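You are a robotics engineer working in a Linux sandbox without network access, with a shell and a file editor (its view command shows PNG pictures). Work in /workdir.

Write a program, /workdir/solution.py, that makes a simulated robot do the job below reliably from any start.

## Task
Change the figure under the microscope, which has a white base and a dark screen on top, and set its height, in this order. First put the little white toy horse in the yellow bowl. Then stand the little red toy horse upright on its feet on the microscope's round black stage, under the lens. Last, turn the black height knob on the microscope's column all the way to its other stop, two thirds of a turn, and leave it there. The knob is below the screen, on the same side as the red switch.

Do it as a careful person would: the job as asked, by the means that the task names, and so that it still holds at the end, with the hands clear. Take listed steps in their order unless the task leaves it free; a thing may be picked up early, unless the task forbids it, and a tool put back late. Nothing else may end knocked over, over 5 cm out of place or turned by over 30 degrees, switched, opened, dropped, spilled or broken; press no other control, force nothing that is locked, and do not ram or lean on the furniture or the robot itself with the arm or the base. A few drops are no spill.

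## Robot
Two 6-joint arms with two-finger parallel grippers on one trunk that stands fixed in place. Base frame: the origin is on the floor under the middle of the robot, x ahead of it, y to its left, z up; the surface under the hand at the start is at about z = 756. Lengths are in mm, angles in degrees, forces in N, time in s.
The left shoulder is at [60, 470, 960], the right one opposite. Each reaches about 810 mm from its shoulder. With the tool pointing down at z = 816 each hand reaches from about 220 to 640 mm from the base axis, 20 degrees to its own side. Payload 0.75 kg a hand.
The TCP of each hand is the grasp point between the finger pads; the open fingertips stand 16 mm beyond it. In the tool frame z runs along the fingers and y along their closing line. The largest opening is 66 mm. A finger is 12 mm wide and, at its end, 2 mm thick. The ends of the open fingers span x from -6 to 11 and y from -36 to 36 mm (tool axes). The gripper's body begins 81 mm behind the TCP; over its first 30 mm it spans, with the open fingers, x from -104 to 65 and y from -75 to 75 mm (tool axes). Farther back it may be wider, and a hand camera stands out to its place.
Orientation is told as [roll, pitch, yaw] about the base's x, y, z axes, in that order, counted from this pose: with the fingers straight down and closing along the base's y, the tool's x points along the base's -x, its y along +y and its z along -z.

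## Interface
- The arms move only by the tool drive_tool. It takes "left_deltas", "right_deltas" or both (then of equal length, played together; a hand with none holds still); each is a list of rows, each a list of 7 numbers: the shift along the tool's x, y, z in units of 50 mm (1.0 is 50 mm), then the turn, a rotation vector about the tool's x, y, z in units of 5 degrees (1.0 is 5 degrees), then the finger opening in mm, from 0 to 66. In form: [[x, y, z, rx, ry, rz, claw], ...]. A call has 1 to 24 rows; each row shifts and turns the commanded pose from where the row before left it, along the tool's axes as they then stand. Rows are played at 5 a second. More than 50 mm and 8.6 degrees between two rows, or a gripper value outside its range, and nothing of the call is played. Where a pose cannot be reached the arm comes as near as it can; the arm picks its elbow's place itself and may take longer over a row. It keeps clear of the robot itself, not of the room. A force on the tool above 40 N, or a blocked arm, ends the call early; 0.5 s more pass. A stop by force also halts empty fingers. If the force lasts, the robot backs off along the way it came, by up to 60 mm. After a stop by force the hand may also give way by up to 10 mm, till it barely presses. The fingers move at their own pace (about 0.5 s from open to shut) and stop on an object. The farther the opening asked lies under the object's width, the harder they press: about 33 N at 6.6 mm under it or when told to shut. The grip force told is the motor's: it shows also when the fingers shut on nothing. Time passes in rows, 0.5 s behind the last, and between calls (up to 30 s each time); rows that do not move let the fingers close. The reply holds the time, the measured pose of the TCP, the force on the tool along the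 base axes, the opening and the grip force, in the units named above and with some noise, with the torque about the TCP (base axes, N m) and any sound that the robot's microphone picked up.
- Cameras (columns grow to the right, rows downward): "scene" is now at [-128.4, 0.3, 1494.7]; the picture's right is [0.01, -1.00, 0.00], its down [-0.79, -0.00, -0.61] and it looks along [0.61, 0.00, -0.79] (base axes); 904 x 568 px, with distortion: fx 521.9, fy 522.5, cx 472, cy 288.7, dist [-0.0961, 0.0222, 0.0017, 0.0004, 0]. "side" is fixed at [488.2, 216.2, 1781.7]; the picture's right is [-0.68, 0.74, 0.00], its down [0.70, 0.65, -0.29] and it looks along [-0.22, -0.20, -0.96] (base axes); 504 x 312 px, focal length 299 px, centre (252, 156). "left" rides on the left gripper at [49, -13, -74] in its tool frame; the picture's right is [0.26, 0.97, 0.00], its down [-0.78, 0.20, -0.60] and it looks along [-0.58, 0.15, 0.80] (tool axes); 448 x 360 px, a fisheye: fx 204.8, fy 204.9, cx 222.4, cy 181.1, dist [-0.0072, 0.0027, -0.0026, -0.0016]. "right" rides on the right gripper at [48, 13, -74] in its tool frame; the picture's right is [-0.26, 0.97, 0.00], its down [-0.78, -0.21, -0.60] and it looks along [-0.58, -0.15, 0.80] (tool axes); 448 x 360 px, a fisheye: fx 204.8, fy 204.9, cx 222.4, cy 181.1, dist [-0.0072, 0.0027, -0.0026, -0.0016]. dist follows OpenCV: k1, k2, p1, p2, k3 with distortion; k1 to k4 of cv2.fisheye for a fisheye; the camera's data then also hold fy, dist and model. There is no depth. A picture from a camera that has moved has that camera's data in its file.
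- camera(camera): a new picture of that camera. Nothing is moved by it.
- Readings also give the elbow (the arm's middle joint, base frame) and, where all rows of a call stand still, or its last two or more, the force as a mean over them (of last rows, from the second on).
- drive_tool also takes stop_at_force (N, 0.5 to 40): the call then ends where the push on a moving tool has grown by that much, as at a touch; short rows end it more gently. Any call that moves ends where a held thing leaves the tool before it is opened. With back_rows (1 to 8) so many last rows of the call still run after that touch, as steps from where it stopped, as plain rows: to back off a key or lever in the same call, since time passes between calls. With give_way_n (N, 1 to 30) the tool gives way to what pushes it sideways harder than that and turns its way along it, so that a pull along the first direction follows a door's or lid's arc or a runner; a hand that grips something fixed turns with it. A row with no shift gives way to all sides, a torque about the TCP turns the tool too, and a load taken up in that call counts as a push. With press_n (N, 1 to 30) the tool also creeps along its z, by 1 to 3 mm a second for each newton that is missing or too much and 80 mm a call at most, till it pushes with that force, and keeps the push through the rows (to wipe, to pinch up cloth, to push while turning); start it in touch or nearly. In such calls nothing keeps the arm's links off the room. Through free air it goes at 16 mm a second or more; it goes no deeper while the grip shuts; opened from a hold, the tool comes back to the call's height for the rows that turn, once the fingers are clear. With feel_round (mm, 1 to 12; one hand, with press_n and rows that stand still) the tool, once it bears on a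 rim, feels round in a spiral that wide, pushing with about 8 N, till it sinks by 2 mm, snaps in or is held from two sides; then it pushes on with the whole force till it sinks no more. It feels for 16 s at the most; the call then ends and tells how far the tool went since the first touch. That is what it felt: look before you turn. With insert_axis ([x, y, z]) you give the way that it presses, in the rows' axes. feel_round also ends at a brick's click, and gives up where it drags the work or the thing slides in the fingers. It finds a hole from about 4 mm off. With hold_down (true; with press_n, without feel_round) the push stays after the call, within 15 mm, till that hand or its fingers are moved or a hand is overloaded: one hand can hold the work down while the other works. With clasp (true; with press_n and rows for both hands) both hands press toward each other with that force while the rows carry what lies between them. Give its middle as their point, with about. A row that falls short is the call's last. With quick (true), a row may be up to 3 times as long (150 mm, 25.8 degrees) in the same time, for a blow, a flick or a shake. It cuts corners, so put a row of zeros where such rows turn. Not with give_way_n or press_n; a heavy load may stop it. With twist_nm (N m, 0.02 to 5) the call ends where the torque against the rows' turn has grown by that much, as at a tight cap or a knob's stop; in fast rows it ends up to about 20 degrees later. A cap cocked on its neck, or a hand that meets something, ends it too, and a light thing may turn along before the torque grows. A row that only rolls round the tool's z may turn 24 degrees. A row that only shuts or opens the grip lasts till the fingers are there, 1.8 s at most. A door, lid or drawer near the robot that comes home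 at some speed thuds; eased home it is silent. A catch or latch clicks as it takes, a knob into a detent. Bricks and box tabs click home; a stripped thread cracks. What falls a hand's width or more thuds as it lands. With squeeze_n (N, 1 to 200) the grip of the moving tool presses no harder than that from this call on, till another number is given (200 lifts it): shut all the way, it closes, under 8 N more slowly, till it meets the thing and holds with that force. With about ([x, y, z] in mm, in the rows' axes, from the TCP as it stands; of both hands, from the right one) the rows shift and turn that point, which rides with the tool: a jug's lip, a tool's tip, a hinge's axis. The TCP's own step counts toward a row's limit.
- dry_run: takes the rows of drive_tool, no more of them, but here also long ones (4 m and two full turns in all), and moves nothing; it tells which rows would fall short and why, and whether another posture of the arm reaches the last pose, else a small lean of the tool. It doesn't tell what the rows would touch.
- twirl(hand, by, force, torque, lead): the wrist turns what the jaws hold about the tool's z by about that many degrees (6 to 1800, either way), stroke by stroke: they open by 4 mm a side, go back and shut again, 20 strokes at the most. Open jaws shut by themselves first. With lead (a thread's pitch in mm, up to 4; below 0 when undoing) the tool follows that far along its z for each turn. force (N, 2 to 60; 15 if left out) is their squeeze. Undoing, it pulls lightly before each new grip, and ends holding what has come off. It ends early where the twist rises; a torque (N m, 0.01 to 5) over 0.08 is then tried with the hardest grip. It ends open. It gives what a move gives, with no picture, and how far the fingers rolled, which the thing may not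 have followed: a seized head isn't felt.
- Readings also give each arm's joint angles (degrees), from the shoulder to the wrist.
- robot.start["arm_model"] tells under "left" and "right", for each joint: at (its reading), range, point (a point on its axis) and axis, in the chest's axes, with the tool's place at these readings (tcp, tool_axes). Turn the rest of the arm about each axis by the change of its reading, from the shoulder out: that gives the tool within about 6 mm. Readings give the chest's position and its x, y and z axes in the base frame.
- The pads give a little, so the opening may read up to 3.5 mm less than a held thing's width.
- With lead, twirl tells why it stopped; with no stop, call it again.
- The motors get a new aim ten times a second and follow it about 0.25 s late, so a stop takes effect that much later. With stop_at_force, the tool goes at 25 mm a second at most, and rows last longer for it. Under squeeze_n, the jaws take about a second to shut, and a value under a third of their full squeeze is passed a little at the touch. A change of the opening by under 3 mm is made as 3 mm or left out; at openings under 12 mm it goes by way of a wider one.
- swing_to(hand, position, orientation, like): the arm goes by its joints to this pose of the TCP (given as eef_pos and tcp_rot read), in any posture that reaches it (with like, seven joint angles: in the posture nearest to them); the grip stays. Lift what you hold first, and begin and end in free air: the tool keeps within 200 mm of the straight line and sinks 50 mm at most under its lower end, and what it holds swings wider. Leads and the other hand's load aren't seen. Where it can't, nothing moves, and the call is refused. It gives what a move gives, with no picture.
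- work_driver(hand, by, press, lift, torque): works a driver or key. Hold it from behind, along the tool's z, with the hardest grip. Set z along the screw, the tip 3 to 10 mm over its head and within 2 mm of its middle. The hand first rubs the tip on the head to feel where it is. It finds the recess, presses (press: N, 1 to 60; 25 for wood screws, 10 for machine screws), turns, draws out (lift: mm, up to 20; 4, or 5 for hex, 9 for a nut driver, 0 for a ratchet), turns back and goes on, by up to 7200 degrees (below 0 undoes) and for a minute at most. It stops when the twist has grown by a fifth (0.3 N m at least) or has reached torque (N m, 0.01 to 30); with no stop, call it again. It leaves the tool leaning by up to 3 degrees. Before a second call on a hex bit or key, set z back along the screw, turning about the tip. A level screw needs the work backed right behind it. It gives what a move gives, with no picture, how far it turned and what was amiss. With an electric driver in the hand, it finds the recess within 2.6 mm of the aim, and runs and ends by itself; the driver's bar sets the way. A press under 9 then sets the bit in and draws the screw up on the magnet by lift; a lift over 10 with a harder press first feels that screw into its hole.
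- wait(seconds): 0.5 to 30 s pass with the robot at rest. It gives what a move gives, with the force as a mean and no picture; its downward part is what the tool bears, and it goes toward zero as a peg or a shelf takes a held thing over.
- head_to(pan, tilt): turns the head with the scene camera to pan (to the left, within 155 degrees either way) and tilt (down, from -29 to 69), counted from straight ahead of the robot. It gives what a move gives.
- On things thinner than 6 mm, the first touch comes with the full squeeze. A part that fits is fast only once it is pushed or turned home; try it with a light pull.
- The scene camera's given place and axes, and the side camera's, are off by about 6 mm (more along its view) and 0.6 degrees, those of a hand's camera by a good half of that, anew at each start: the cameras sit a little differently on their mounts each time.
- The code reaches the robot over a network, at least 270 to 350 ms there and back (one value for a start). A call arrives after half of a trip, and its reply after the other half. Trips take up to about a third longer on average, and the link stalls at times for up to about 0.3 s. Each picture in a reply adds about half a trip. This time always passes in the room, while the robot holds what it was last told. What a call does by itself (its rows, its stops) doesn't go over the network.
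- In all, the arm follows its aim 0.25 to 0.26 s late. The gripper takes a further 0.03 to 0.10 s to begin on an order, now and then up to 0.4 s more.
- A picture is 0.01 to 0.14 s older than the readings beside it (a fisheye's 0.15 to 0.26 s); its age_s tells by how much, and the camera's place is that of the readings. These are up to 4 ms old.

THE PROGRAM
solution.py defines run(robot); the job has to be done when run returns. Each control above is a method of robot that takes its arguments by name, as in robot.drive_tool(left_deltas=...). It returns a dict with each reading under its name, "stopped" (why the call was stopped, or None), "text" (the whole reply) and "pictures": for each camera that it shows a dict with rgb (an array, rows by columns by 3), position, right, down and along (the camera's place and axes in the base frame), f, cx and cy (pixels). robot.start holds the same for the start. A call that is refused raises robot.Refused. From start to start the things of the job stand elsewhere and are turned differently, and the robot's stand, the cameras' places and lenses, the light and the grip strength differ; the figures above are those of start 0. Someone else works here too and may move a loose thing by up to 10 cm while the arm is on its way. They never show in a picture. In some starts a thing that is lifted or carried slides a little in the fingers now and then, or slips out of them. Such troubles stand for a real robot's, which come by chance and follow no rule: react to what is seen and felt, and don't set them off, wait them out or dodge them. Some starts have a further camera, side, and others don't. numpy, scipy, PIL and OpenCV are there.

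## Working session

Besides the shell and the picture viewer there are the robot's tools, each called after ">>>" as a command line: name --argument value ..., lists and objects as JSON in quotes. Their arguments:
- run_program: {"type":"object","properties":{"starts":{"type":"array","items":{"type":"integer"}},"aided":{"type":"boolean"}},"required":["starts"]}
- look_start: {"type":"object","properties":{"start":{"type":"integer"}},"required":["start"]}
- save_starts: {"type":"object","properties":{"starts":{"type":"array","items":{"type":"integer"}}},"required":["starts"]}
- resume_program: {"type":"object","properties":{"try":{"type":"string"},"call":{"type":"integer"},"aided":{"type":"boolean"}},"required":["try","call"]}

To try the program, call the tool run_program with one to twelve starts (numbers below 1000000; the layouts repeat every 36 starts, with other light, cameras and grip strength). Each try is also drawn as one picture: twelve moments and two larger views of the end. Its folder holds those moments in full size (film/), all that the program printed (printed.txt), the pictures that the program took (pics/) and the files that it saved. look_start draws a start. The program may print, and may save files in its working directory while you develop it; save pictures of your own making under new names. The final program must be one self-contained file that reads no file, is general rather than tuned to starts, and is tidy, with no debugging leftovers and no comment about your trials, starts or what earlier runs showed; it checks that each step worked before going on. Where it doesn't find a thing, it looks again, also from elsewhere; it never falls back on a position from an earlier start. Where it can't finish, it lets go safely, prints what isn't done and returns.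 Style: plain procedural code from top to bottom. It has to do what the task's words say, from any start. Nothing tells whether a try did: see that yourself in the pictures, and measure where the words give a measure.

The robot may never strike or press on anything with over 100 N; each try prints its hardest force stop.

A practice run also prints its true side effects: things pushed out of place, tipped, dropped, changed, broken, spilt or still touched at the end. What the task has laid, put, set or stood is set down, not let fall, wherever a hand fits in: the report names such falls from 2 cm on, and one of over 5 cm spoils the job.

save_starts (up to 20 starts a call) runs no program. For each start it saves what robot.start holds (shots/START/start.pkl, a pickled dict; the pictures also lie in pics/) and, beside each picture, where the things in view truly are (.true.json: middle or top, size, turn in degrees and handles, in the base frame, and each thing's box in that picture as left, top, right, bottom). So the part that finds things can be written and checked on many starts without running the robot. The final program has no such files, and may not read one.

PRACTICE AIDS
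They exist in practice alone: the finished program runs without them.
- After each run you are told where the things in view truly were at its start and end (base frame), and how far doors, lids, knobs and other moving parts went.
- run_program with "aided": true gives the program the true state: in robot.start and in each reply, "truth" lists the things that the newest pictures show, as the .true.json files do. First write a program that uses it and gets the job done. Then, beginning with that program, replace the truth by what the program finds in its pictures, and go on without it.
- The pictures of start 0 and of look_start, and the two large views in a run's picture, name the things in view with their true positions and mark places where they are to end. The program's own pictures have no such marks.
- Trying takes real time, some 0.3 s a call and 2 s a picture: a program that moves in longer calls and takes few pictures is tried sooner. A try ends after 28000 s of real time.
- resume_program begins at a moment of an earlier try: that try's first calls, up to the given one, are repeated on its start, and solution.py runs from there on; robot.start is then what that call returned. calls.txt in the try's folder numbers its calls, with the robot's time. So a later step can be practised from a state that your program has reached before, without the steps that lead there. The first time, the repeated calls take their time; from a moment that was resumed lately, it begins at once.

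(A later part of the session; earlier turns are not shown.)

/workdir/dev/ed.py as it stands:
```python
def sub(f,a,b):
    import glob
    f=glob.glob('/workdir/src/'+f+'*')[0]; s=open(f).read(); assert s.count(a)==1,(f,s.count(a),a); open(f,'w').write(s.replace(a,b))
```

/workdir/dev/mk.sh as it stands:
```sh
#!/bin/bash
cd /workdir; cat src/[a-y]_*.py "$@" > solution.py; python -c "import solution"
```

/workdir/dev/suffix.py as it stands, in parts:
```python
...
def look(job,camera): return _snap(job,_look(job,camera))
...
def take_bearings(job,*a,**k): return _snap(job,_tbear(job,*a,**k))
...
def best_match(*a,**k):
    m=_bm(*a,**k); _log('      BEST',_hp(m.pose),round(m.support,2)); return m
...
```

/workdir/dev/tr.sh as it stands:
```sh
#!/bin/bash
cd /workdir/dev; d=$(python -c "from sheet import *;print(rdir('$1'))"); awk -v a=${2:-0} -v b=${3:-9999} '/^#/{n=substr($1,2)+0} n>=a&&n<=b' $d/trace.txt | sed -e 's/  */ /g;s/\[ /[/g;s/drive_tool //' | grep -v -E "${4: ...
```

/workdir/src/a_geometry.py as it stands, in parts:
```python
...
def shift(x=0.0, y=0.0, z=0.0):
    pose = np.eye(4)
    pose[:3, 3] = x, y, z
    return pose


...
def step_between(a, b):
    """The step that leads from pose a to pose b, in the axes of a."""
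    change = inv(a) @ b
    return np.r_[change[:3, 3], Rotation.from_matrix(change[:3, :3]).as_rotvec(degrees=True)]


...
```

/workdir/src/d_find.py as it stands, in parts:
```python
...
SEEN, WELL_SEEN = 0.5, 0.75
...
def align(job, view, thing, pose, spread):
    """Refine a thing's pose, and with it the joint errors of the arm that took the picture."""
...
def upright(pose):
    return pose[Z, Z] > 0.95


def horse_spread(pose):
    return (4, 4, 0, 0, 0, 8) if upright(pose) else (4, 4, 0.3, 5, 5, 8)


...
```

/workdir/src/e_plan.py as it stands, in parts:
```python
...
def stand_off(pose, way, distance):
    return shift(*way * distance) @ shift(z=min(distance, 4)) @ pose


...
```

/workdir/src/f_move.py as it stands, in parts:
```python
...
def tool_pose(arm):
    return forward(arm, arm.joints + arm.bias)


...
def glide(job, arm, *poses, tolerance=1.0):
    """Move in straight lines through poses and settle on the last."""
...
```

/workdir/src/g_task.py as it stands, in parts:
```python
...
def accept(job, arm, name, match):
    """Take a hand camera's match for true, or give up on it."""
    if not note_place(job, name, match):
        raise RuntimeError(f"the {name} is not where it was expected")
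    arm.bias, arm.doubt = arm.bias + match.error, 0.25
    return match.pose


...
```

>>> run_program --starts '[12,13,14,15,16,17]' --aided true

```text
start 12: the program ran to its end; ended at 255 s after 94 calls; force stops 0; side effects: none; picture: runs/016_start12/film.png
truly, at the start (base frame, mm): toy horse middle [491.0, -22.0, 795.0], turned 90.0 degrees; trinket bowl middle [422.0, 187.0, 782.0], turned 175.0 degrees; toy horse middle [411.0, -363.0, 779.0], turned 56.0 degrees; coin microscope stage top [491.0, -27.0, 772.0], turned -120.0 degrees; coin microscope focus dial middle [522.0, -83.0, 908.0], turned to 0.0 degrees (shut 0.0, open 240.0); coin microscope middle [512.0, -40.0, 901.0], turned -120.0 degrees; coin microscope lamp switch middle [430.0, -59.0, 777.0], turned to -0.0 degrees (shut 0.0, open 40.0); coin microscope plug middle [605.0, 110.0, 777.0], turned 89.0 degrees; coin microscope cord middle [648.0, 35.0, 770.0]; desk lamp arm middle [646.0, -134.0, 1292.0], turned to 0.1 degrees (shut -15.0, open 35.0); model lorry middle [670.0, 200.0, 776.0], turned 110.0 degrees
truly, at the end (base frame, mm): toy horse middle [430.0, 188.0, 773.0], turned 120.0 degrees; trinket bowl middle [422.0, 186.0, 782.0], turned 173.0 degrees; toy horse middle [495.0, -27.0, 795.0], turned 9.0 degrees; coin microscope stage top [491.0, -27.0, 772.0], turned -120.0 degrees; coin microscope focus dial middle [522.0, -83.0, 908.0], turned to 240.0 degrees (shut 0.0, open 240.0)
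truly, parts that move: coin microscope focus dial turns from 0 (shut) to 240 (open) degrees: 0 at the start, 0 to 240 on the way, 240 at the end; coin microscope lamp switch turns from 0 (shut) to 40 (open) degrees: -0 at the start, -0 to -0 on the way, -0 at the end; desk lamp arm turns from -15 (shut) to 35 (open) degrees: 0.1 at the start, 0.1 to 0.1 on the way, 0.1 at the end; calculator point key slides from 0 (shut) to 2 (open) mm: -0 at the start, -0 to -0 on the way, -0 at the end; calculator equals key slides from 0 (shut) to 2 (open) mm: -0 at the start, -0 to -0 on the way, -0 at the end; calculator zero key slides from 0 (shut) to 2 (open) mm: -0 at the start, -0 to -0 on the way, -0 at the end; calculator plus key slides from 0 (shut) to 2 (open) mm: -0 at the start, -0 to -0 on the way, -0 at the end; calculator two key slides from 0 (shut) to 2 (open) mm: -0 at the start, -0 to -0 on the way, -0 at the end
Done

start 13: the program ran to its end; ended at 299 s after 109 calls; force stops 0; side effects: none; picture: runs/016_start13/film.png
truly, at the start (base frame, mm): toy horse middle [491.0, 28.0, 795.0], turned 90.0 degrees; trinket bowl middle [447.0, 269.0, 782.0], turned -53.0 degrees; toy horse middle [378.0, -260.0, 779.0], turned -178.0 degrees; coin microscope stage top [491.0, 23.0, 772.0], turned -120.0 degrees; coin microscope focus dial middle [522.0, -33.0, 908.0], turned to 0.0 degrees (shut 0.0, open 240.0); coin microscope middle [512.0, 10.0, 901.0], turned -120.0 degrees; coin microscope lamp switch middle [430.0, -9.0, 777.0], turned to -0.0 degrees (shut 0.0, open 40.0); coin microscope plug middle [605.0, 160.0, 777.0], turned 89.0 degrees; coin microscope cord middle [648.0, 85.0, 770.0]; desk lamp arm middle [646.0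, -84.0, 1292.0], turned to 0.1 degrees (shut -15.0, open 35.0); model lorry middle [670.0, 250.0, 776.0], turned 110.0 degrees
truly, at the end (base frame, mm): toy horse middle [447.0, 282.0, 786.0], turned 101.0 degrees; trinket bowl middle [447.0, 269.0, 782.0], turned -53.0 degrees; toy horse middle [487.0, 23.0, 795.0], turned -169.0 degrees; coin microscope stage top [492.0, 22.0, 772.0], turned -120.0 degrees
truly, parts that move: coin microscope focus dial turns from 0 (shut) to 240 (open) degrees: 0 at the start, 0 to 240 on the way, 240 at the end; coin microscope lamp switch turns from 0 (shut) to 40 (open) degrees: -0 at the start, -0 to -0 on the way, -0 at the end; desk lamp arm turns from -15 (shut) to 35 (open) degrees: 0.1 at the start, 0.1 to 0.1 on the way, 0.1 at the end; calculator plus key slides from 0 (shut) to 2 (open) mm: -0 at the start, -0 to -0 on the way, -0 at the end; calculator three key slides from 0 (shut) to 2 (open) mm: -0 at the start, -0 to -0 on the way, -0 at the end; calculator two key slides from 0 (shut) to 2 (open) mm: -0 at the start, -0 to -0 on the way, -0 at the end; calculator one key slides from 0 (shut) to 2 (open) mm: -0 at the start, -0 to -0 on the way, -0 at the end; calculator five key slides from 0 (shut) to 2 (open) mm: -0 at the start, -0 to -0 on the way, -0 at the end
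Done

start 14: the program ran to its end; ended at 276 s after 104 calls; force stops 0; side effects: none; picture: runs/016_start14/film.png
truly, at the start (base frame, mm): toy horse middle [491.0, -21.0, 795.0], turned 90.0 degrees; trinket bowl middle [463.0, 241.0, 782.0], turned 90.0 degrees; toy horse middle [486.0, -331.0, 779.0], turned 74.0 degrees; coin microscope stage top [491.0, -27.0, 772.0], turned -120.0 degrees; coin microscope focus dial middle [522.0, -83.0, 908.0], turned to 0.0 degrees (shut 0.0, open 240.0); coin microscope middle [512.0, -39.0, 901.0], turned -120.0 degrees; coin microscope lamp switch middle [430.0, -58.0, 777.0], turned to -0.0 degrees (shut 0.0, open 40.0); coin microscope plug middle [605.0, 110.0, 777.0], turned 89.0 degrees; coin microscope cord middle [648.0, 35.0, 770.0]; desk lamp arm middle [646.0, -134.0, 1292.0], turned to 0.1 degrees (shut -15.0, open 35.0); rubber stamp middle [720.0, -150.0, 795.0], turned 100.0 degrees; model lorry middle [670.0, 200.0, 776.0], turned 110.0 degrees; desk lamp middle [655.0, -450.0, 1041.0], turned 90.0 degrees
truly, at the end (base frame, mm): toy horse middle [464.0, 254.0, 786.0], turned 87.0 degrees; trinket bowl middle [463.0, 241.0, 782.0], turned 90.0 degrees; toy horse middle [495.0, -26.0, 795.0], turned 10.0 degrees; coin microscope stage top [491.0, -27.0, 772.0], turned -120.0 degrees; coin microscope focus dial middle [522.0, -83.0, 908.0], turned to 240.0 degrees (shut 0.0, open 240.0)
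truly, parts that move: coin microscope focus dial turns from 0 (shut) to 240 (open) degrees: 0 at the start, 0 to 240 on the way, 240 at the end; coin microscope lamp switch turns from 0 (shut) to 40 (open) degrees: -0 at the start, -0 to -0 on the way, -0 at the end; desk lamp arm turns from -15 (shut) to 35 (open) degrees: 0.1 at the start, 0.1 to 0.1 on the way, 0.1 at the end; calculator zero key slides from 0 (shut) to 2 (open) mm: -0 at the start, -0 to -0 on the way, -0 at the end; calculator point key slides from 0 (shut) to 2 (open) mm: -0 at the start, -0 to -0 on the way, -0 at the end; calculator equals key slides from 0 (shut) to 2 (open) mm: -0 at the start, -0 to -0 on the way, -0 at the end; calculator plus key slides from 0 (shut) to 2 (open) mm: -0 at the start, -0 to -0 on the way, -0 at the end; calculator one key slides from 0 (shut) to 2 (open) mm: -0 at the start, -0 to -0 on the way, -0 at the end
Done

start 15: the program ran to its end; ended at 282 s after 101 calls; force stops 0; side effects: none; picture: runs/016_start15/film.png
truly, at the start (base frame, mm): toy horse middle [491.0, -22.0, 795.0], turned 90.0 degrees; trinket bowl middle [440.0, 292.0, 782.0], turned -146.0 degrees; toy horse middle [468.0, -280.0, 779.0], turned -132.0 degrees; coin microscope stage top [491.0, -27.0, 772.0], turned -120.0 degrees; coin microscope focus dial middle [522.0, -83.0, 908.0], turned to 0.0 degrees (shut 0.0, open 240.0); coin microscope middle [512.0, -40.0, 901.0], turned -120.0 degrees; coin microscope lamp switch middle [430.0, -59.0, 777.0], turned to -0.0 degrees (shut 0.0, open 40.0); coin microscope plug middle [605.0, 110.0, 777.0], turned 89.0 degrees; desk lamp arm middle [646.0, -134.0, 1292.0], turned to 0.1 degrees (shut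 -15.0, open 35.0); coin microscope cord middle [648.0, 35.0, 770.0]; model lorry middle [670.0, 200.0, 776.0], turned 110.0 degrees
truly, at the end (base frame, mm): toy horse middle [445.0, 306.0, 786.0], turned 68.0 degrees; trinket bowl middle [441.0, 292.0, 782.0], turned -146.0 degrees; toy horse middle [485.0, -30.0, 795.0], turned -166.0 degrees; coin microscope stage top [491.0, -29.0, 772.0], turned -120.0 degrees; coin microscope focus dial middle [522.0, -85.0, 908.0], turned to 240.0 degrees (shut 0.0, open 240.0)
truly, parts that move: coin microscope focus dial turns from 0 (shut) to 240 (open) degrees: 0 at the start, 0 to 240 on the way, 240 at the end; coin microscope lamp switch turns from 0 (shut) to 40 (open) degrees: -0 at the start, -0 to -0 on the way, -0 at the end; desk lamp arm turns from -15 (shut) to 35 (open) degrees: 0.1 at the start, 0.1 to 0.1 on the way, 0.1 at the end; calculator equals key slides from 0 (shut) to 2 (open) mm: -0 at the start, -0 to -0 on the way, -0 at the end; calculator plus key slides from 0 (shut) to 2 (open) mm: -0 at the start, -0 to -0 on the way, -0 at the end; calculator point key slides from 0 (shut) to 2 (open) mm: -0 at the start, -0 to -0 on the way, -0 at the end; calculator zero key slides from 0 (shut) to 2 (open) mm: -0 at the start, -0 to -0 on the way, -0 at the end; calculator three key slides from 0 (shut) to 2 (open) mm: -0 at the start, -0 to -0 on the way, -0 at the end
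Done

start 16: the program ran to its end; ended at 375 s after 132 calls; force stops 0; side effects: none; picture: runs/016_start16/film.png
truly, at the start (base frame, mm): toy horse middle [441.0, -22.0, 795.0], turned 90.0 degrees; trinket bowl middle [334.0, 216.0, 782.0], turned -54.0 degrees; toy horse middle [335.0, -333.0, 779.0], turned -38.0 degrees; coin microscope stage top [441.0, -27.0, 772.0], turned -120.0 degrees; coin microscope focus dial middle [472.0, -83.0, 908.0], turned to 0.0 degrees (shut 0.0, open 240.0); coin microscope middle [462.0, -39.0, 901.0], turned -120.0 degrees; desk lamp arm middle [596.0, -134.0, 1292.0], turned to 0.1 degrees (shut -15.0, open 35.0); coin microscope lamp switch middle [380.0, -58.0, 777.0], turned to -0.0 degrees (shut 0.0, open 40.0); coin microscope plug middle [555.0, 110.0, 777.0], turned 89.0 degrees
truly, at the end (base frame, mm): toy horse middle [341.0, 230.0, 786.0], turned 60.0 degrees; trinket bowl middle [334.0, 216.0, 782.0], turned -54.0 degrees; toy horse middle [441.0, -32.0, 795.0], turned -164.0 degrees; coin microscope stage top [444.0, -29.0, 772.0], turned -119.0 degrees; coin microscope focus dial middle [476.0, -85.0, 908.0], turned to 240.0 degrees (shut 0.0, open 240.0)
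truly, parts that move: coin microscope focus dial turns from 0 (shut) to 240 (open) degrees: 0 at the start, 0 to 240 on the way, 240 at the end; desk lamp arm turns from -15 (shut) to 35 (open) degrees: 0.1 at the start, 0.1 to 0.1 on the way, 0.1 at the end; coin microscope lamp switch turns from 0 (shut) to 40 (open) degrees: -0 at the start, -0 to -0 on the way, -0 at the end; calculator plus key slides from 0 (shut) to 2 (open) mm: -0 at the start, -0 to -0 on the way, -0 at the end; calculator equals key slides from 0 (shut) to 2 (open) mm: -0 at the start, -0 to -0 on the way, -0 at the end; calculator point key slides from 0 (shut) to 2 (open) mm: -0 at the start, -0 to -0 on the way, -0 at the end; calculator zero key slides from 0 (shut) to 2 (open) mm: -0 at the start, -0 to -0 on the way, -0 at the end; calculator minus key slides from 0 (shut) to 2 (open) mm: -0 at the start, -0 to -0 on the way, -0 at the end
stand_red_on_stage: the red horse is no longer as it was seen
Done

start 17: the program ran to its end; ended at 290 s after 106 calls; force stops 0; side effects: none; picture: runs/016_start17/film.png
truly, at the start (base frame, mm): toy horse middle [441.0, 28.0, 795.0], turned 90.0 degrees; trinket bowl middle [367.0, 360.0, 782.0], turned 34.0 degrees; toy horse middle [467.0, -295.0, 779.0], turned 157.0 degrees; coin microscope stage top [441.0, 23.0, 772.0], turned -120.0 degrees; coin microscope focus dial middle [472.0, -33.0, 908.0], turned to 0.0 degrees (shut 0.0, open 240.0); coin microscope middle [462.0, 10.0, 901.0], turned -120.0 degrees; coin microscope lamp switch middle [380.0, -9.0, 777.0], turned to -0.0 degrees (shut 0.0, open 40.0); desk lamp arm middle [596.0, -84.0, 1292.0], turned to 0.1 degrees (shut -15.0, open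 35.0); coin microscope plug middle [555.0, 160.0, 777.0], turned 89.0 degrees; rubber stamp middle [670.0, -100.0, 795.0], turned 100.0 degrees; coin microscope cord middle [598.0, 85.0, 770.0]; desk lamp middle [605.0, -400.0, 1041.0], turned 90.0 degrees
truly, at the end (base frame, mm): toy horse middle [375.0, 370.0, 786.0], turned 61.0 degrees; trinket bowl middle [367.0, 360.0, 782.0], turned 34.0 degrees; toy horse middle [434.0, 23.0, 795.0], turned -178.0 degrees; coin microscope stage top [441.0, 23.0, 772.0], turned -120.0 degrees; coin microscope focus dial middle [473.0, -33.0, 908.0], turned to 240.0 degrees (shut 0.0, open 240.0)
truly, parts that move: coin microscope focus dial turns from 0 (shut) to 240 (open) degrees: 0 at the start, 0 to 240 on the way, 240 at the end; coin microscope lamp switch turns from 0 (shut) to 40 (open) degrees: -0 at the start, -0 to -0 on the way, -0 at the end; desk lamp arm turns from -15 (shut) to 35 (open) degrees: 0.1 at the start, 0.1 to 0.1 on the way, 0.1 at the end; calculator equals key slides from 0 (shut) to 2 (open) mm: -0 at the start, -0 to -0 on the way, -0 at the end; calculator point key slides from 0 (shut) to 2 (open) mm: -0 at the start, -0 to -0 on the way, -0 at the end; calculator zero key slides from 0 (shut) to 2 (open) mm: -0 at the start, -0 to -0 on the way, -0 at the end; calculator three key slides from 0 (shut) to 2 (open) mm: -0 at the start, -0 to -0 on the way, -0 at the end; calculator two key slides from 0 (shut) to 2 (open) mm: -0 at the start, -0 to -0 on the way, -0 at the end
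Done
```

```bash
cd /workdir/dev; ./tr.sh 16_12 22 37 'truth \[411|miss|route|fit check' | cut -c1-130 | sed 's/<put_white[a-z_]*//'; echo; ./tr.sh 16_16 40 62 'truth \[341|miss|route|align<best|glide|travel<' | cut -c1-130 | awk '{print} /PRINT/{exit}'
```

```text
#22 glide<withdraw<pick_up 12 t 70.8 [437.3, -22.3, 851.4] q [67 52 65 115 -58 -75] F [0 3 -2] Mz 0.04 gap 38.9 9.6 
#23 camera scene put_white_in_bowl
 truth [438.0, -21.0, 852.0] 89.0 1 [829.0, 875.0]
 fit align<find_bowl BOWL 44 [0.4 1.1 0. 0. 0. 0. 0. 0. 0. 0. 0. 0. ]
 choose az 30 dip 55 way [0. 0. 1.] q [53. 27. 96. 139. -59. -75.] room [30.7] 0.0 s
#24 travel 15 t 75.9 [416.8, 194.7, 873.7] q [52 24 101 139 -58 -72] F [-3 3 0] Mz -0.06 gap 37.2 10.0 
#25 camera left put_white_in_bowl
 truth [416.0, 198.0, 871.0] 110.0 19 [846.0, 896.0]
 fit take_bearings<take_bearings MICROSCOPE 27 [1.6 0.1 -0.3 1.5 3.6 -1.3]
 fit take_bearings<take_bearings MICROSCOPE 27 [1.6 0.1 -0.4 1.5 3.6 -1.4]
 HELD [425.5 182.6 873. ] yaw 108 tilt 21 in tool [4.6 -0.2 6.8] 
 fit align BOWL 98 [3.2 -3.1 0. 0. 0. 0. -0.1 0.2 0.5 -0.6 -0.5 0.5]
#26 glide 8 t 80.0 [419.3, 187.8, 842.5] q [52 28 100 138 -55 -69] F [0 2 -1] Mz -0.03 gap 37.2 9.9 
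#27 camera left put_white_in_bowl
 truth [418.0, 191.0, 840.0] 110.0 20 [814.0, 865.0]
 fit take_bearings<take_bearings MICROSCOPE 37 [-0.1 0.1 0.1 -0. -0.2 -0. ]
 fit take_bearings<take_bearings MICROSCOPE 37 [-0.1 0.1 0.2 -0.2 -0.2 -0.2]
 HELD [426.9 179.5 839.3] yaw 109 tilt 21 in tool [5. -0.2 5.9] 
 fit align BOWL 100 [1.1 0.5 0. 0. 0. 0. -0. -0. 0. -0.1 -0.1 0. ]
#28 glide 10 t 84.5 [419.5, 188.1, 793.0] q [52 34 101 134 -50 -64] F [0 -1 -1] Mz -0.07 gap 37.0 10.1 
#29 set_fingers<let_go 2 t 86.0 [419.8, 188.1, 793.5] q [52 34 101 134 -50 -64] F [0 -3 -1] Mz -0.07 gap 43.2 0.1 
#30 set_fingers<let_go 2 t 87.4 [421.1, 187.5, 796.3] q [52 34 101 134 -50 -64] F [0 0 2] Mz -0.07 gap 57.4 0.0 {'
#31 glide<withdraw<let_go 5 t 89.2 [420.9, 187.9, 801.1] q [52 33 101 134 -50 -64] F [-3 2 -1] Mz 0.03 gap 61.2 0.2 
#32 glide<withdraw<let_go 11 t 92.3 [421.1, 187.5, 867.3] q [52 25 100 139 -57 -72] F [-4 5 -2] Mz 0.03 gap 61.2 0.1 
#33 camera left put_white_in_bowl
 truth [430.0, 188.0, 773.0] 120.0 90 [762.0, 783.0]
 fit take_bearings<take_bearings MICROSCOPE 55 [-0. 0.1 0.2 0.1 -0.2 -0.1]
 fit take_bearings<take_bearings MICROSCOPE 55 [-0. 0.1 0.2 0. -0.2 -0.1]
#34 travel<park 24 t 98.6 [407.4, 257.5, 1124.6] q [14 -16 113 55 50 -28] F [13 -4 3] Mz -0.07 gap 61.2 0.0 
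#35 travel<park 19 t 103.3 [225.2, 477.7, 1072.3] q [-3 -35 119 1 99 0] F [-2 -1 2] Mz 0.0 gap 61.2 0.1 
#36 camera scene locate_horse<stand_red_on_stage
 truth [430.0, 188.0, 773.0] 120.0 90 [762.0, 783.0]
 fit align<best_match RED_HORSE 89 [0.9 0.2 0. 0. 0. -2.6 0. 0. 0. 0. 0. 0. ]
 fit align<best_match RED_HORSE 91 [1. -0.8 0. 0. 0. 4.7 0. 0. 0. 0. 0. 0. ]
 fit align<best_match RED_HORSE 89 [0.6 -0.1 0. 0.8 0.7 -2.8 0. 0. 0. 0. 0. 0. ]
 fit align<best_match RED_HORSE 85 [1.9 -0.2 0. -0.7 2. 8. 0. 0. 0. 0. 0. 0. ]
 fit align<best_match RED_HORSE 58 [0.9 -1.7 0. 1.4 -0.2 -1.4 0. 0. 0. 0. 0. 0. ]
 fit align<best_match RED_HORSE 52 [0.7 -0.2 0. -1.1 0.8 0.4 0. 0. 0. 0. 0. 0. ]
 fit align<best_match RED_HORSE 50 [0.9 0.5 0. 0. 0. -1. 0. 0. 0. 0. 0. 0. ]
 fit align<best_match RED_HORSE 63 [1.4 -0.9 0. 0. 0. 1.9 0. 0. 0. 0. 0. 0. ]
 fit align<best_match RED_HORSE 58 [1. -0. 0. 1.5 -0.2 -1.8 0. 0. 0. 0. 0. 0. ]
 fit align<best_match RED_HORSE 50 [1. -1.7 0. -0.8 1. 1.5 0. 0. 0. 0. 0. 0. ]
 fit align<best_match RED_HORSE 89 [0.6 -1.9 0. 0.7 0.6 -2.5 0. 0. 0. 0. 0. 0. ]
 fit align<best_match RED_HORSE 87 [2. 1.6 0. -0.7 2.4 8.2 0. 0. 0. 0. 0. 0. ]
 BEST [410.2 -366.8 778.6] yaw 50 tilt 0 0.91
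 choose az 60 dip 65 way [0. 0. 0.] q [4. 5. 129. -145. -37. 97.] room [58.7] 0.2 s
#37 travel<peer_at<locate_horse<stand_ 24 t 114.4 [526.0, -452.6, 1015.7] q [2 -5 125 -114 0 76] F [0 -2 1] Mz -0.08 gap 66.0 0.0 

#41 camera left put_white_in_bowl
 truth [335.0, -333.0, 779.0] -38.0 0 [756.0, 801.0]
 fit take_bearings<take_bearings MICROSCOPE 88 [-0. 0.2 0.2 -0.3 0.1 -0. ]
#45 camera scene locate_horse<stand_red_on_stage
 truth [335.0, -333.0, 779.0] -38.0 0 [756.0, 801.0]
 BEST [332. -339.9 778.6] yaw -35 tilt 0 0.83
 choose az 60 dip 50 way [0. 0. 0.] q [-1. -7. 153. -106. -36. 55.] room [54.7] 0.2 s
#48 camera right peer_at<locate_horse
 truth [335.0, -333.0, 779.0] -38.0 0 [756.0, 801.0]
 fit take_bearings<take_bearings MICROSCOPE 81 [-2.9 -1.6 1.2 2.3 -2.4 -2.2]
 BEST [332.4 -336.3 778.6] yaw -38 tilt 0 0.96
 choose az -228 dip 32 way [0.5 -0.5 0.7] q [-4. 35. 103. -144. -91. 27.] room [16.5] 0.3 s
#50 camera right pick_up<stand_red_on_stage
 truth [335.0, -333.0, 779.0] -38.0 0 [756.0, 801.0]
 fit take_bearings<take_bearings MICROSCOPE 86 [-0.2 0.4 0.2 -0.6 0.2 -1.7]
 BEST [330.2 -339.3 778.6] yaw -39 tilt 0 0.77
#52 camera right pick_up<stand_red_on_stage
 truth [335.0, -333.0, 779.0] -38.0 0 [756.0, 801.0]
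 fit take_bearings<take_bearings MICROSCOPE 71 [-0. 0.2 0.1 -0.4 0.3 0. ]
 fit take_bearings<take_bearings MICROSCOPE 90 [-0.9 1.4 0.7 0.3 0.6 -1.8]
 BEST [329.7 -342.1 778.6] yaw -40 tilt 0 0.74
#55 camera right pick_up<stand_red_on_stage
 truth [335.0, -333.0, 779.0] -38.0 0 [756.0, 801.0]
 fit take_bearings<take_bearings MICROSCOPE 86 [-0. 0.3 0.1 -0.8 1.2 0.1]
 BEST [328.8 -339.1 778.6] yaw -40 tilt 0 0.62
#57 camera right pick_up<stand_red_on_stage
 truth [335.0, -333.0, 779.0] -38.0 0 [756.0, 801.0]
 fit take_bearings<take_bearings MICROSCOPE 81 [-0. 0.4 0.3 -0.7 0.9 0.7]
 BEST [321.1 -327.7 778.6] yaw 121 tilt 0 0.67
PRINT stand_red_on_stage: the red horse is no longer as it was seen
```

```bash
cd /workdir/dev; python multi.py "16_16:50,52,55,57"; ./tr.sh 16_16 50 57 | grep -E "align|glide" | cut -c1-120
```

```text
 fit align<best_match RED_HORSE 77 [-2.1 -2.9 0. 0. 0. -1.1 0.1 0.1 -0. 0.7 0.1 -0.3]
 fit align<best_match RED_HORSE 57 [-2. -2.8 0. 0. 0. -1.4 0.1 0.1 -0.1 0.6 0. -0.2]
#51 glide<pick_up<stand_red_on_stage 8 t 153.8 [344.0, -346.4, 797.9] q [2 38 107 -144 -82 28] F [4 0 -2] Mz -0.01 gap 4
 fit align<best_match RED_HORSE 74 [-0.5 -2.7 0. 0. 0. -1.3 0.1 -0.6 -0.2 0.4 -1. 0.5]
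 fit align<best_match RED_HORSE 62 [-0.4 -3. 0. 0. 0. -1.4 0.1 -0.6 -0.2 0.4 -1. 0.4]
#53 glide<pick_up<stand_red_on_stage 8 t 158.0 [330.7, -331.2, 775.1] q [5 40 110 -143 -76 27] F [-8 -1 -1] Mz -0.02 gap
#54 glide<pick_up<stand_red_on_stage 5 t 159.8 [330.6, -332.0, 772.4] q [5 40 110 -143 -76 27] F [1 1 -3] Mz 0.02 gap 42
 fit align<best_match RED_HORSE 61 [-0.9 3. 0. 0. 0. 0.1 -0.1 -0.9 -0.4 -0.1 -1.3 0. ]
 fit align<best_match RED_HORSE 58 [2. 1.4 0. 0. 0. -19.9 0. -0.5 -0.1 -0.3 -0.7 -0.3]
#56 glide<pick_up<stand_red_on_stage 5 t 163.2 [326.6, -326.7, 770.2] q [5 40 110 -142 -76 27] F [0 2 -2] Mz -0.0 gap 42
 fit align<best_match RED_HORSE 60 [-1.6 4.7 0. 0. 0. -10.1 -0.2 -0.3 -0.3 -0.1 -0.5 -0.4]
 fit align<best_match RED_HORSE 66 [-0.6 3.2 0. 0. 0. -19.6 -0.1 -0.3 -0.1 -0.3 -0.4 0.1]
```

View /workdir/pics/m.png

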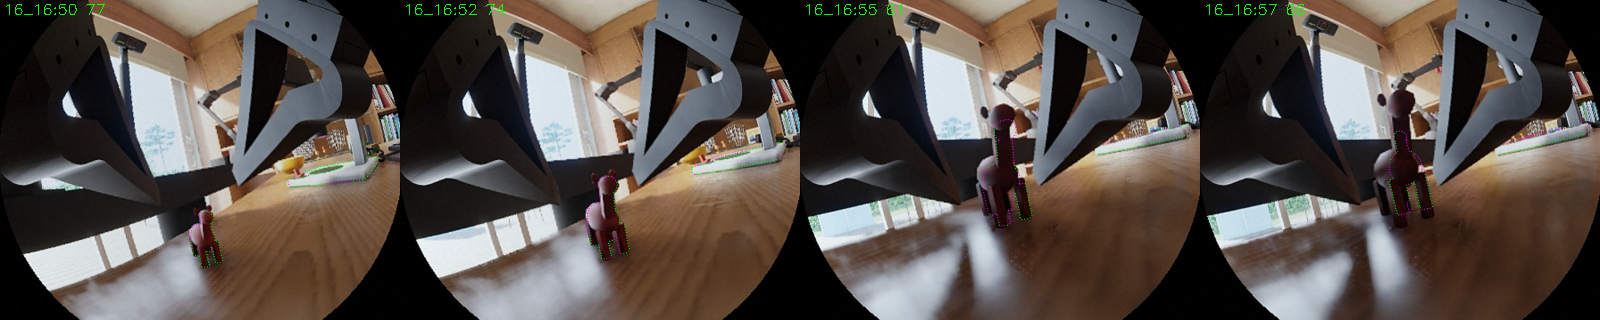

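```bash
cd /workdir/dev; python - <<'E'
from ed import sub
sub('g','''    pose, arm.target, arm.way = first, tool, way
    for distance in (30, 0, 0, 0):
        match = best_match(job, take_bearings(job, arm), figure, [pose])
        if match.support > SEEN or norm(step_between(tool_pose(arm), arm.target)[:3]) > 10:
            pose = accept(job, arm, name, match)
        if norm((pose - first)[:3, 3]) > 20 or abs(pose[:3, X] @ first[:3, X]) < 0.95:
            raise RuntimeError(f"the {name} is no longer as it was seen")
        arm.target = shift(*(pose - first)[:3, 3]) @ tool
        if norm(step_between(tool_pose(arm), arm.target)[:3] * (1, 1.5, 0.8)) < 1.8:
            break
        glide(job, arm, stand_off(arm.target, way, distance), tolerance=4 if distance else 1.4)
''','''    arm.target, arm.way = tool, way
    pose = accept(job, arm, name, best_match(job, take_bearings(job, arm), figure, [first]))
    for distance in (30, 0, 0, 0):
        if norm((pose - first)[:3, 3]) > 20 or abs(pose[:3, X] @ first[:3, X]) < 0.95:
            raise RuntimeError(f"the {name} is no longer as it was seen")
        arm.target = shift(*(pose - first)[:3, 3]) @ tool
        if norm(step_between(tool_pose(arm), arm.target)[:3] * (1, 1.5, 0.8)) < 1.8:
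            break
        glide(job, arm, stand_off(arm.target, way, distance), tolerance=4 if distance else 1.4)
        match = align(job, look(job, arm.name), figure, pose, 0.6 * horse_spread(pose))
        if distance or match.support > SEEN:
            pose = accept(job, arm, name, match)
''')
sub('d','''    return (4, 4, 0, 0, 0, 8) if upright(pose) else (4, 4, 0.3, 5, 5, 8)''','''    return np.array((4, 4, 0, 0, 0, 8) if upright(pose) else (4, 4, 0.3, 5, 5, 8))''')
E
./mk.sh dev/suffix.py
```

```text
(no output)
```

>>> run_program --starts '[378,739,1100,1461,1822,2183]' --aided true

```text
start 378: the program ran to its end; ended at 285 s after 101 calls; force stops 0; side effects: none; picture: runs/017_start378/film.png
truly, at the start (base frame, mm): toy horse middle [441.0, -22.0, 795.0], turned 90.0 degrees; trinket bowl middle [426.0, 257.0, 782.0], turned -121.0 degrees; toy horse middle [389.0, -192.0, 779.0], turned -74.0 degrees; coin microscope stage top [441.0, -27.0, 772.0], turned -120.0 degrees; coin microscope focus dial middle [472.0, -83.0, 908.0], turned to 0.0 degrees (shut 0.0, open 240.0); coin microscope middle [462.0, -40.0, 901.0], turned -120.0 degrees; coin microscope lamp switch middle [380.0, -59.0, 777.0], turned to -0.0 degrees (shut 0.0, open 40.0); coin microscope plug middle [555.0, 110.0, 777.0], turned 89.0 degrees; coin microscope cord middle [598.0, 35.0, 770.0]; desk lamp arm middle [596.0, -134.0, 1292.0], turned to 0.1 degrees (shut -15.0, open 35.0); model lorry middle [620.0, 200.0, 776.0], turned 110.0 degrees
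truly, at the end (base frame, mm): toy horse middle [425.0, 272.0, 786.0], turned 94.0 degrees; trinket bowl middle [427.0, 257.0, 782.0], turned -120.0 degrees; toy horse middle [436.0, -29.0, 795.0], turned -169.0 degrees; coin microscope stage top [441.0, -27.0, 772.0], turned -119.0 degrees; coin microscope focus dial middle [472.0, -83.0, 908.0], turned to 240.0 degrees (shut 0.0, open 240.0)
truly, parts that move: coin microscope focus dial turns from 0 (shut) to 240 (open) degrees: 0 at the start, 0 to 240 on the way, 240 at the end; coin microscope lamp switch turns from 0 (shut) to 40 (open) degrees: -0 at the start, -0 to -0 on the way, -0 at the end; desk lamp arm turns from -15 (shut) to 35 (open) degrees: 0.1 at the start, 0.1 to 0.1 on the way, 0.1 at the end; calculator zero key slides from 0 (shut) to 2 (open) mm: -0 at the start, -0 to -0 on the way, -0 at the end; calculator plus key slides from 0 (shut) to 2 (open) mm: -0 at the start, -0 to -0 on the way, -0 at the end; calculator two key slides from 0 (shut) to 2 (open) mm: -0 at the start, -0 to -0 on the way, -0 at the end; calculator one key slides from 0 (shut) to 2 (open) mm: -0 at the start, -0 to -0 on the way, -0 at the end; calculator three key slides from 0 (shut) to 2 (open) mm: -0 at the start, -0 to -0 on the way, -0 at the end
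Done

start 739: the program ran to its end; ended at 271 s after 99 calls; force stops 0; side effects: none; picture: runs/017_start739/film.png
truly, at the start (base frame, mm): toy horse middle [441.0, -22.0, 795.0], turned 90.0 degrees; trinket bowl middle [387.0, 274.0, 782.0], turned -140.0 degrees; toy horse middle [387.0, -246.0, 779.0], turned 138.0 degrees; coin microscope stage top [441.0, -27.0, 772.0], turned -120.0 degrees; coin microscope focus dial middle [472.0, -83.0, 908.0], turned to 0.0 degrees (shut 0.0, open 240.0); coin microscope middle [462.0, -40.0, 901.0], turned -120.0 degrees; coin microscope lamp switch middle [380.0, -59.0, 777.0], turned to -0.0 degrees (shut 0.0, open 40.0); coin microscope plug middle [555.0, 110.0, 777.0], turned 89.0 degrees; desk lamp arm middle [596.0, -134.0, 1292.0], turned to 0.1 degrees (shut -15.0, open 35.0); coin microscope cord middle [598.0, 35.0, 770.0]; model lorry middle [620.0, 200.0, 776.0], turned 110.0 degrees; rubber stamp middle [670.0, -150.0, 795.0], turned 100.0 degrees
truly, at the end (base frame, mm): toy horse middle [395.0, 284.0, 786.0], turned 53.0 degrees; trinket bowl middle [388.0, 275.0, 782.0], turned -141.0 degrees; toy horse middle [435.0, -28.0, 795.0], turned -170.0 degrees; coin microscope stage top [441.0, -27.0, 772.0], turned -120.0 degrees; coin microscope focus dial middle [472.0, -83.0, 908.0], turned to 240.0 degrees (shut 0.0, open 240.0)
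truly, parts that move: coin microscope focus dial turns from 0 (shut) to 240 (open) degrees: 0 at the start, 0 to 240 on the way, 240 at the end; coin microscope lamp switch turns from 0 (shut) to 40 (open) degrees: -0 at the start, -0 to -0 on the way, -0 at the end; desk lamp arm turns from -15 (shut) to 35 (open) degrees: 0.1 at the start, 0.1 to 0.1 on the way, 0.1 at the end; calculator equals key slides from 0 (shut) to 2 (open) mm: -0 at the start, -0 to -0 on the way, -0 at the end; calculator point key slides from 0 (shut) to 2 (open) mm: -0 at the start, -0 to -0 on the way, -0 at the end; calculator plus key slides from 0 (shut) to 2 (open) mm: -0 at the start, -0 to -0 on the way, -0 at the end; calculator zero key slides from 0 (shut) to 2 (open) mm: -0 at the start, -0 to -0 on the way, -0 at the end; calculator three key slides from 0 (shut) to 2 (open) mm: -0 at the start, -0 to -0 on the way, -0 at the end
Done

start 1100: the program ran to its end; ended at 269 s after 57 calls; force stops 0; side effects: none; picture: runs/017_start1100/film.png
truly, at the start (base frame, mm): toy horse middle [441.0, -72.0, 795.0], turned 90.0 degrees; trinket bowl middle [393.0, 113.0, 782.0], turned 7.0 degrees; toy horse middle [448.0, -253.0, 779.0], turned -49.0 degrees; coin microscope stage top [441.0, -77.0, 772.0], turned -120.0 degrees; coin microscope focus dial middle [472.0, -133.0, 908.0], turned to 0.0 degrees (shut 0.0, open 240.0); coin microscope middle [462.0, -90.0, 901.0], turned -120.0 degrees; coin microscope lamp switch middle [380.0, -109.0, 777.0], turned to -0.0 degrees (shut 0.0, open 40.0); desk lamp arm middle [596.0, -184.0, 1292.0], turned to 0.1 degrees (shut -15.0, open 35.0); coin microscope plug middle [555.0, 60.0, 777.0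], turned 89.0 degrees; desk lamp middle [605.0, -500.0, 1041.0], turned 90.0 degrees; rubber stamp middle [670.0, -200.0, 795.0], turned 100.0 degrees; desk lamp switch middle [642.0, -470.0, 783.0], turned to -0.0 degrees (shut 0.0, open 40.0); coin microscope cord middle [598.0, -15.0, 770.0]
truly, at the end (base frame, mm): toy horse middle [441.0, -72.0, 795.0], turned 90.0 degrees; trinket bowl middle [393.0, 113.0, 782.0], turned 7.0 degrees; toy horse middle [448.0, -253.0, 779.0], turned -49.0 degrees; coin microscope stage top [441.0, -77.0, 772.0], turned -120.0 degrees; coin microscope focus dial middle [472.0, -133.0, 908.0], turned to 0.0 degrees (shut 0.0, open 240.0); coin microscope middle [462.0, -90.0, 901.0], turned -120.0 degrees; coin microscope lamp switch middle [380.0, -109.0, 777.0], turned to -0.0 degrees (shut 0.0, open 40.0); coin microscope plug middle [555.0, 60.0, 777.0], turned 89.0 degrees; coin microscope cord middle [598.0, -15.0, 770.0]; model lorry middle [620.0, 150.0, 776.0], turned 110.0 degrees; ink pad middle [670.0, -79.0, 764.0], turned 91.0 degrees; rubber stamp middle [670.0, -200.0, 795.0], turned 100.0 degrees; calculator plus key middle [702.0, 12.0, 771.0], slid to -0.0 (shut 0.0, open 2.0); calculator equals key middle [702.0, 34.0, 771.0], slid to -0.0 (shut 0.0, open 2.0); calculator point key middle [702.0, 56.0, 771.0], slid to -0.0 (shut 0.0, open 2.0); calculator zero key middle [702.0, 78.0, 771.0], slid to -0.0 (shut 0.0, open 2.0)
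truly, parts that move: coin microscope focus dial turns from 0 (shut) to 240 (open) degrees: 0 at the start, 0 to 0 on the way, 0 at the end; coin microscope lamp switch turns from 0 (shut) to 40 (open) degrees: -0 at the start, -0 to -0 on the way, -0 at the end; desk lamp arm turns from -15 (shut) to 35 (open) degrees: 0.1 at the start, 0.1 to 0.1 on the way, 0.1 at the end; desk lamp switch turns from 0 (shut) to 40 (open) degrees: -0 at the start, -0 to -0 on the way, -0 at the end; calculator plus key slides from 0 (shut) to 2 (open) mm: -0 at the start, -0 to -0 on the way, -0 at the end; calculator equals key slides from 0 (shut) to 2 (open) mm: -0 at the start, -0 to -0 on the way, -0 at the end; calculator point key slides from 0 (shut) to 2 (open) mm: -0 at the start, -0 to -0 on the way, -0 at the end; calculator zero key slides from 0 (shut) to 2 (open) mm: -0 at the start, -0 to -0 on the way, -0 at the end
put_white_in_bowl: the hand cannot get to the white horse
put_white_in_bowl: the hand cannot get to the white horse
put_white_in_bowl: the hand cannot get to the white horse
put_white_in_bowl: the hand cannot get to the white horse
put_white_in_bowl: the hand cannot get to the white horse
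put_white_in_bowl: the hand cannot get to the white horse
Not done put_white_in_bowl

start 1461: the program ran to its end; ended at 275 s after 102 calls; force stops 0; side effects: none; picture: runs/017_start1461/film.png
truly, at the start (base frame, mm): toy horse middle [441.0, -22.0, 795.0], turned 90.0 degrees; trinket bowl middle [406.0, 147.0, 782.0], turned 98.0 degrees; toy horse middle [410.0, -315.0, 779.0], turned -132.0 degrees; coin microscope stage top [441.0, -27.0, 772.0], turned -120.0 degrees; coin microscope focus dial middle [472.0, -83.0, 908.0], turned to 0.0 degrees (shut 0.0, open 240.0); coin microscope middle [462.0, -40.0, 901.0], turned -120.0 degrees; coin microscope lamp switch middle [380.0, -59.0, 777.0], turned to -0.0 degrees (shut 0.0, open 40.0); coin microscope plug middle [555.0, 110.0, 777.0], turned 89.0 degrees; desk lamp arm middle [596.0, -134.0, 1292.0], turned to 0.1 degrees (shut -15.0, open 35.0); coin microscope cord middle [598.0, 35.0, 770.0]; model lorry middle [620.0, 200.0, 776.0], turned 110.0 degrees
truly, at the end (base frame, mm): toy horse middle [409.0, 149.0, 772.0], turned 138.0 degrees; trinket bowl middle [406.0, 146.0, 782.0], turned 97.0 degrees; toy horse middle [436.0, -28.0, 795.0], turned -169.0 degrees; coin microscope stage top [441.0, -27.0, 772.0], turned -119.0 degrees; coin microscope focus dial middle [473.0, -83.0, 908.0], turned to 240.0 degrees (shut 0.0, open 240.0)
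truly, parts that move: coin microscope focus dial turns from 0 (shut) to 240 (open) degrees: 0 at the start, 0 to 240 on the way, 240 at the end; coin microscope lamp switch turns from 0 (shut) to 40 (open) degrees: -0 at the start, -0 to -0 on the way, -0 at the end; desk lamp arm turns from -15 (shut) to 35 (open) degrees: 0.1 at the start, 0.1 to 0.1 on the way, 0.1 at the end; calculator equals key slides from 0 (shut) to 2 (open) mm: -0 at the start, -0 to -0 on the way, -0 at the end; calculator point key slides from 0 (shut) to 2 (open) mm: -0 at the start, -0 to -0 on the way, -0 at the end; calculator plus key slides from 0 (shut) to 2 (open) mm: -0 at the start, -0 to -0 on the way, -0 at the end; calculator zero key slides from 0 (shut) to 2 (open) mm: -0 at the start, -0 to -0 on the way, -0 at the end; calculator three key slides from 0 (shut) to 2 (open) mm: -0 at the start, -0 to -0 on the way, -0 at the end
Done

start 1822: the program ran to its end; ended at 320 s after 115 calls; force stops 0; side effects: none; picture: runs/017_start1822/film.png
truly, at the start (base frame, mm): toy horse middle [491.0, -22.0, 795.0], turned 90.0 degrees; trinket bowl middle [442.0, 208.0, 782.0], turned -118.0 degrees; toy horse middle [412.0, -234.0, 779.0], turned -66.0 degrees; coin microscope stage top [491.0, -27.0, 772.0], turned -120.0 degrees; coin microscope focus dial middle [522.0, -83.0, 908.0], turned to 0.0 degrees (shut 0.0, open 240.0); coin microscope middle [512.0, -40.0, 901.0], turned -120.0 degrees; coin microscope lamp switch middle [430.0, -59.0, 777.0], turned to -0.0 degrees (shut 0.0, open 40.0); coin microscope plug middle [605.0, 110.0, 777.0], turned 89.0 degrees; desk lamp arm middle [646.0, -134.0, 1292.0], turned to 0.1 degrees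 (shut -15.0, open 35.0); coin microscope cord middle [648.0, 35.0, 770.0]; model lorry middle [670.0, 200.0, 776.0], turned 110.0 degrees
truly, at the end (base frame, mm): toy horse middle [447.0, 226.0, 786.0], turned 72.0 degrees; trinket bowl middle [443.0, 212.0, 782.0], turned -115.0 degrees; toy horse middle [487.0, -28.0, 795.0], turned -169.0 degrees; coin microscope stage top [492.0, -27.0, 772.0], turned -120.0 degrees; coin microscope focus dial middle [523.0, -84.0, 908.0], turned to 240.0 degrees (shut 0.0, open 240.0)
truly, parts that move: coin microscope focus dial turns from 0 (shut) to 240 (open) degrees: 0 at the start, 0 to 240 on the way, 240 at the end; coin microscope lamp switch turns from 0 (shut) to 40 (open) degrees: -0 at the start, -0 to -0 on the way, -0 at the end; desk lamp arm turns from -15 (shut) to 35 (open) degrees: 0.1 at the start, 0.1 to 0.1 on the way, 0.1 at the end; calculator point key slides from 0 (shut) to 2 (open) mm: -0 at the start, -0 to -0 on the way, -0 at the end; calculator zero key slides from 0 (shut) to 2 (open) mm: -0 at the start, -0 to -0 on the way, -0 at the end; calculator equals key slides from 0 (shut) to 2 (open) mm: -0 at the start, -0 to -0 on the way, -0 at the end; calculator plus key slides from 0 (shut) to 2 (open) mm: -0 at the start, -0 to -0 on the way, -0 at the end; calculator two key slides from 0 (shut) to 2 (open) mm: -0 at the start, -0 to -0 on the way, -0 at the end
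turn_knob: the microscope is not where it was expected
Done

start 2183: the program ran to its end; ended at 271 s after 99 calls; force stops 0; side effects: none; picture: runs/017_start2183/film.png
truly, at the start (base frame, mm): toy horse middle [441.0, -22.0, 795.0], turned 90.0 degrees; trinket bowl middle [412.0, 267.0, 782.0], turned 126.0 degrees; toy horse middle [455.0, -296.0, 779.0], turned -113.0 degrees; coin microscope stage top [441.0, -27.0, 772.0], turned -120.0 degrees; coin microscope focus dial middle [472.0, -83.0, 908.0], turned to 0.0 degrees (shut 0.0, open 240.0); coin microscope middle [462.0, -39.0, 901.0], turned -120.0 degrees; coin microscope lamp switch middle [380.0, -58.0, 777.0], turned to -0.0 degrees (shut 0.0, open 40.0); coin microscope plug middle [555.0, 110.0, 777.0], turned 89.0 degrees; desk lamp arm middle [596.0, -134.0, 1292.0], turned to 0.1 degrees (shut -15.0, open 35.0); coin microscope cord middle [598.0, 35.0, 770.0]; rubber stamp middle [670.0, -150.0, 795.0], turned 100.0 degrees; model lorry middle [620.0, 200.0, 776.0], turned 110.0 degrees; desk lamp middle [605.0, -450.0, 1041.0], turned 90.0 degrees; desk lamp switch middle [642.0, -420.0, 783.0], turned to -0.0 degrees (shut 0.0, open 40.0); ink pad middle [670.0, -29.0, 764.0], turned 91.0 degrees; calculator zero key middle [702.0, 128.0, 771.0], slid to -0.0 (shut 0.0, open 2.0)
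truly, at the end (base frame, mm): toy horse middle [410.0, 279.0, 786.0], turned 94.0 degrees; trinket bowl middle [412.0, 267.0, 782.0], turned 126.0 degrees; toy horse middle [428.0, -34.0, 795.0], turned -155.0 degrees; coin microscope stage top [441.0, -27.0, 772.0], turned -119.0 degrees; coin microscope focus dial middle [473.0, -83.0, 908.0], turned to 240.0 degrees (shut 0.0, open 240.0)
truly, parts that move: coin microscope focus dial turns from 0 (shut) to 240 (open) degrees: 0 at the start, 0 to 240 on the way, 240 at the end; coin microscope lamp switch turns from 0 (shut) to 40 (open) degrees: -0 at the start, -0 to -0 on the way, -0 at the end; desk lamp arm turns from -15 (shut) to 35 (open) degrees: 0.1 at the start, 0.1 to 0.1 on the way, 0.1 at the end; desk lamp switch turns from 0 (shut) to 40 (open) degrees: -0 at the start, -0 to -0 on the way, -0 at the end; calculator zero key slides from 0 (shut) to 2 (open) mm: -0 at the start, -0 to -0 on the way, -0 at the end; calculator equals key slides from 0 (shut) to 2 (open) mm: -0 at the start, -0 to -0 on the way, -0 at the end; calculator point key slides from 0 (shut) to 2 (open) mm: -0 at the start, -0 to -0 on the way, -0 at the end; calculator plus key slides from 0 (shut) to 2 (open) mm: -0 at the start, -0 to -0 on the way, -0 at the end
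Done
```

```bash
cd /workdir/dev; ./tr.sh 17_2183 56 80 'truth \[410|miss|route|align<best|fit check|camera' | cut -c1-120 | sed 's/<stand_[a-z_<]*//;s/fit take_bearings<take_bearings//' | awk '/turn_knob/{exit} {print}'
```

```text
#56 travel 7 t 170.2 [455.4, -161.4, 828.0] q [45 33 126 23 -48 26] F [-2 -3 4] Mz 0.01 gap 
 truth [449.0, -158.0, 828.0] -173.0 34 [801.0, 855.0]
  MICROSCOPE 94 [-0.4 -0.9 0.1 -0.2 1.7 -0.5]
#58 travel 18 t 176.0 [368.5, -54.2, 819.3] q [68 36 112 69 -44 -37] F [1 6 -3] Mz 0.04 gap 
 truth [363.0, -57.0, 818.0] -159.0 6 [792.0, 843.0]
  MICROSCOPE 95 [-0.3 -0.1 0.7 -1.1 -0.1 0.6]
 HELD [376.9 -58. 816.8] yaw -160 tilt 7 in tool [6.8 -0.3 5.2] 
#60 glide 10 t 181.2 [414.8, -35.0, 805.6] q [63 41 102 69 -39 -40] F [0 0 1] Mz 0.09 gap 15
#61 glide 5 t 183.0 [415.4, -32.6, 807.8] q [63 41 102 68 -39 -40] F [1 2 -3] Mz -0.09 gap 1
 truth [411.0, -35.0, 808.0] -160.0 15 [780.0, 837.0]
  MICROSCOPE 96 [0.2 0. -0.2 0.2 -0.1 -0.2]
 HELD [423.5 -36.9 808.1] yaw -162 tilt 12 in tool [6.7 -0.4 4.2] 
#63 glide 7 t 188.1 [434.7, -26.6, 799.9] q [61 44 98 69 -38 -42] F [2 3 0] Mz 0.06 gap 15.1
#64 glide 5 t 190.0 [434.9, -26.9, 799.7] q [61 44 98 68 -38 -42] F [2 3 -1] Mz 0.06 gap 15.
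#65 glide 5 t 191.9 [436.1, -28.3, 799.9] q [61 44 98 68 -37 -42] F [2 2 -5] Mz 0.02 gap 15.
#66 glide 5 t 193.8 [435.2, -26.2, 802.7] q [61 44 98 69 -37 -43] F [3 4 -4] Mz 0.08 gap 15.
 truth [430.0, -29.0, 804.0] -160.0 15 [775.0, 832.0]
  MICROSCOPE 99 [0. -0.1 -0.1 0.3 0.2 -0.1]
 HELD [443.4 -30.6 803.1] yaw -162 tilt 14 in tool [6.9 -0.5 4.4] 
#68 glide 5 t 198.1 [440.1, -27.0, 799.4] q [61 45 97 69 -38 -43] F [-2 -6 2] Mz -0.05 gap 1
#69 glide 5 t 200.1 [440.4, -26.0, 799.1] q [61 45 97 68 -38 -42] F [3 7 -3] Mz -0.02 gap 15
 truth [435.0, -29.0, 800.0] -160.0 14 [771.0, 828.0]
  MICROSCOPE 97 [0. 0.1 -0.1 0. -0. 0. ]
 HELD [459.9 -26.5 794.9] yaw 18 tilt 19 in tool [7.4 -0.4 6.1] 
#71 set_fingers<let_go 2 t 204.1 [440.3, -26.0, 799.0] q [61 45 97 68 -38 -42] F [-2 -3 0] Mz -0.03 gap 
#72 set_fingers<let_go 2 t 205.5 [440.3, -26.1, 799.0] q [61 45 97 68 -38 -42] F [-1 -2 0] Mz -0.03 gap 
#73 glide<withdraw<let_go 5 t 207.4 [439.3, -27.1, 801.2] q [61 44 97 68 -37 -42] F [1 3 -2] Mz 0.03 gap 39.3 0
#74 glide<withdraw<let_go 12 t 210.6 [372.0, -53.6, 824.9] q [68 35 112 70 -43 -37] F [-1 3 -2] Mz 0.11 gap 39.
 truth [428.0, -33.0, 795.0] -156.0 0 [772.0, 817.0]
  MICROSCOPE 90 [-0.3 0. 0.2 -0.4 -0.2 0.1]
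 BEST [448.3 -32.3 794.6] yaw -154 tilt 0 0.88
```

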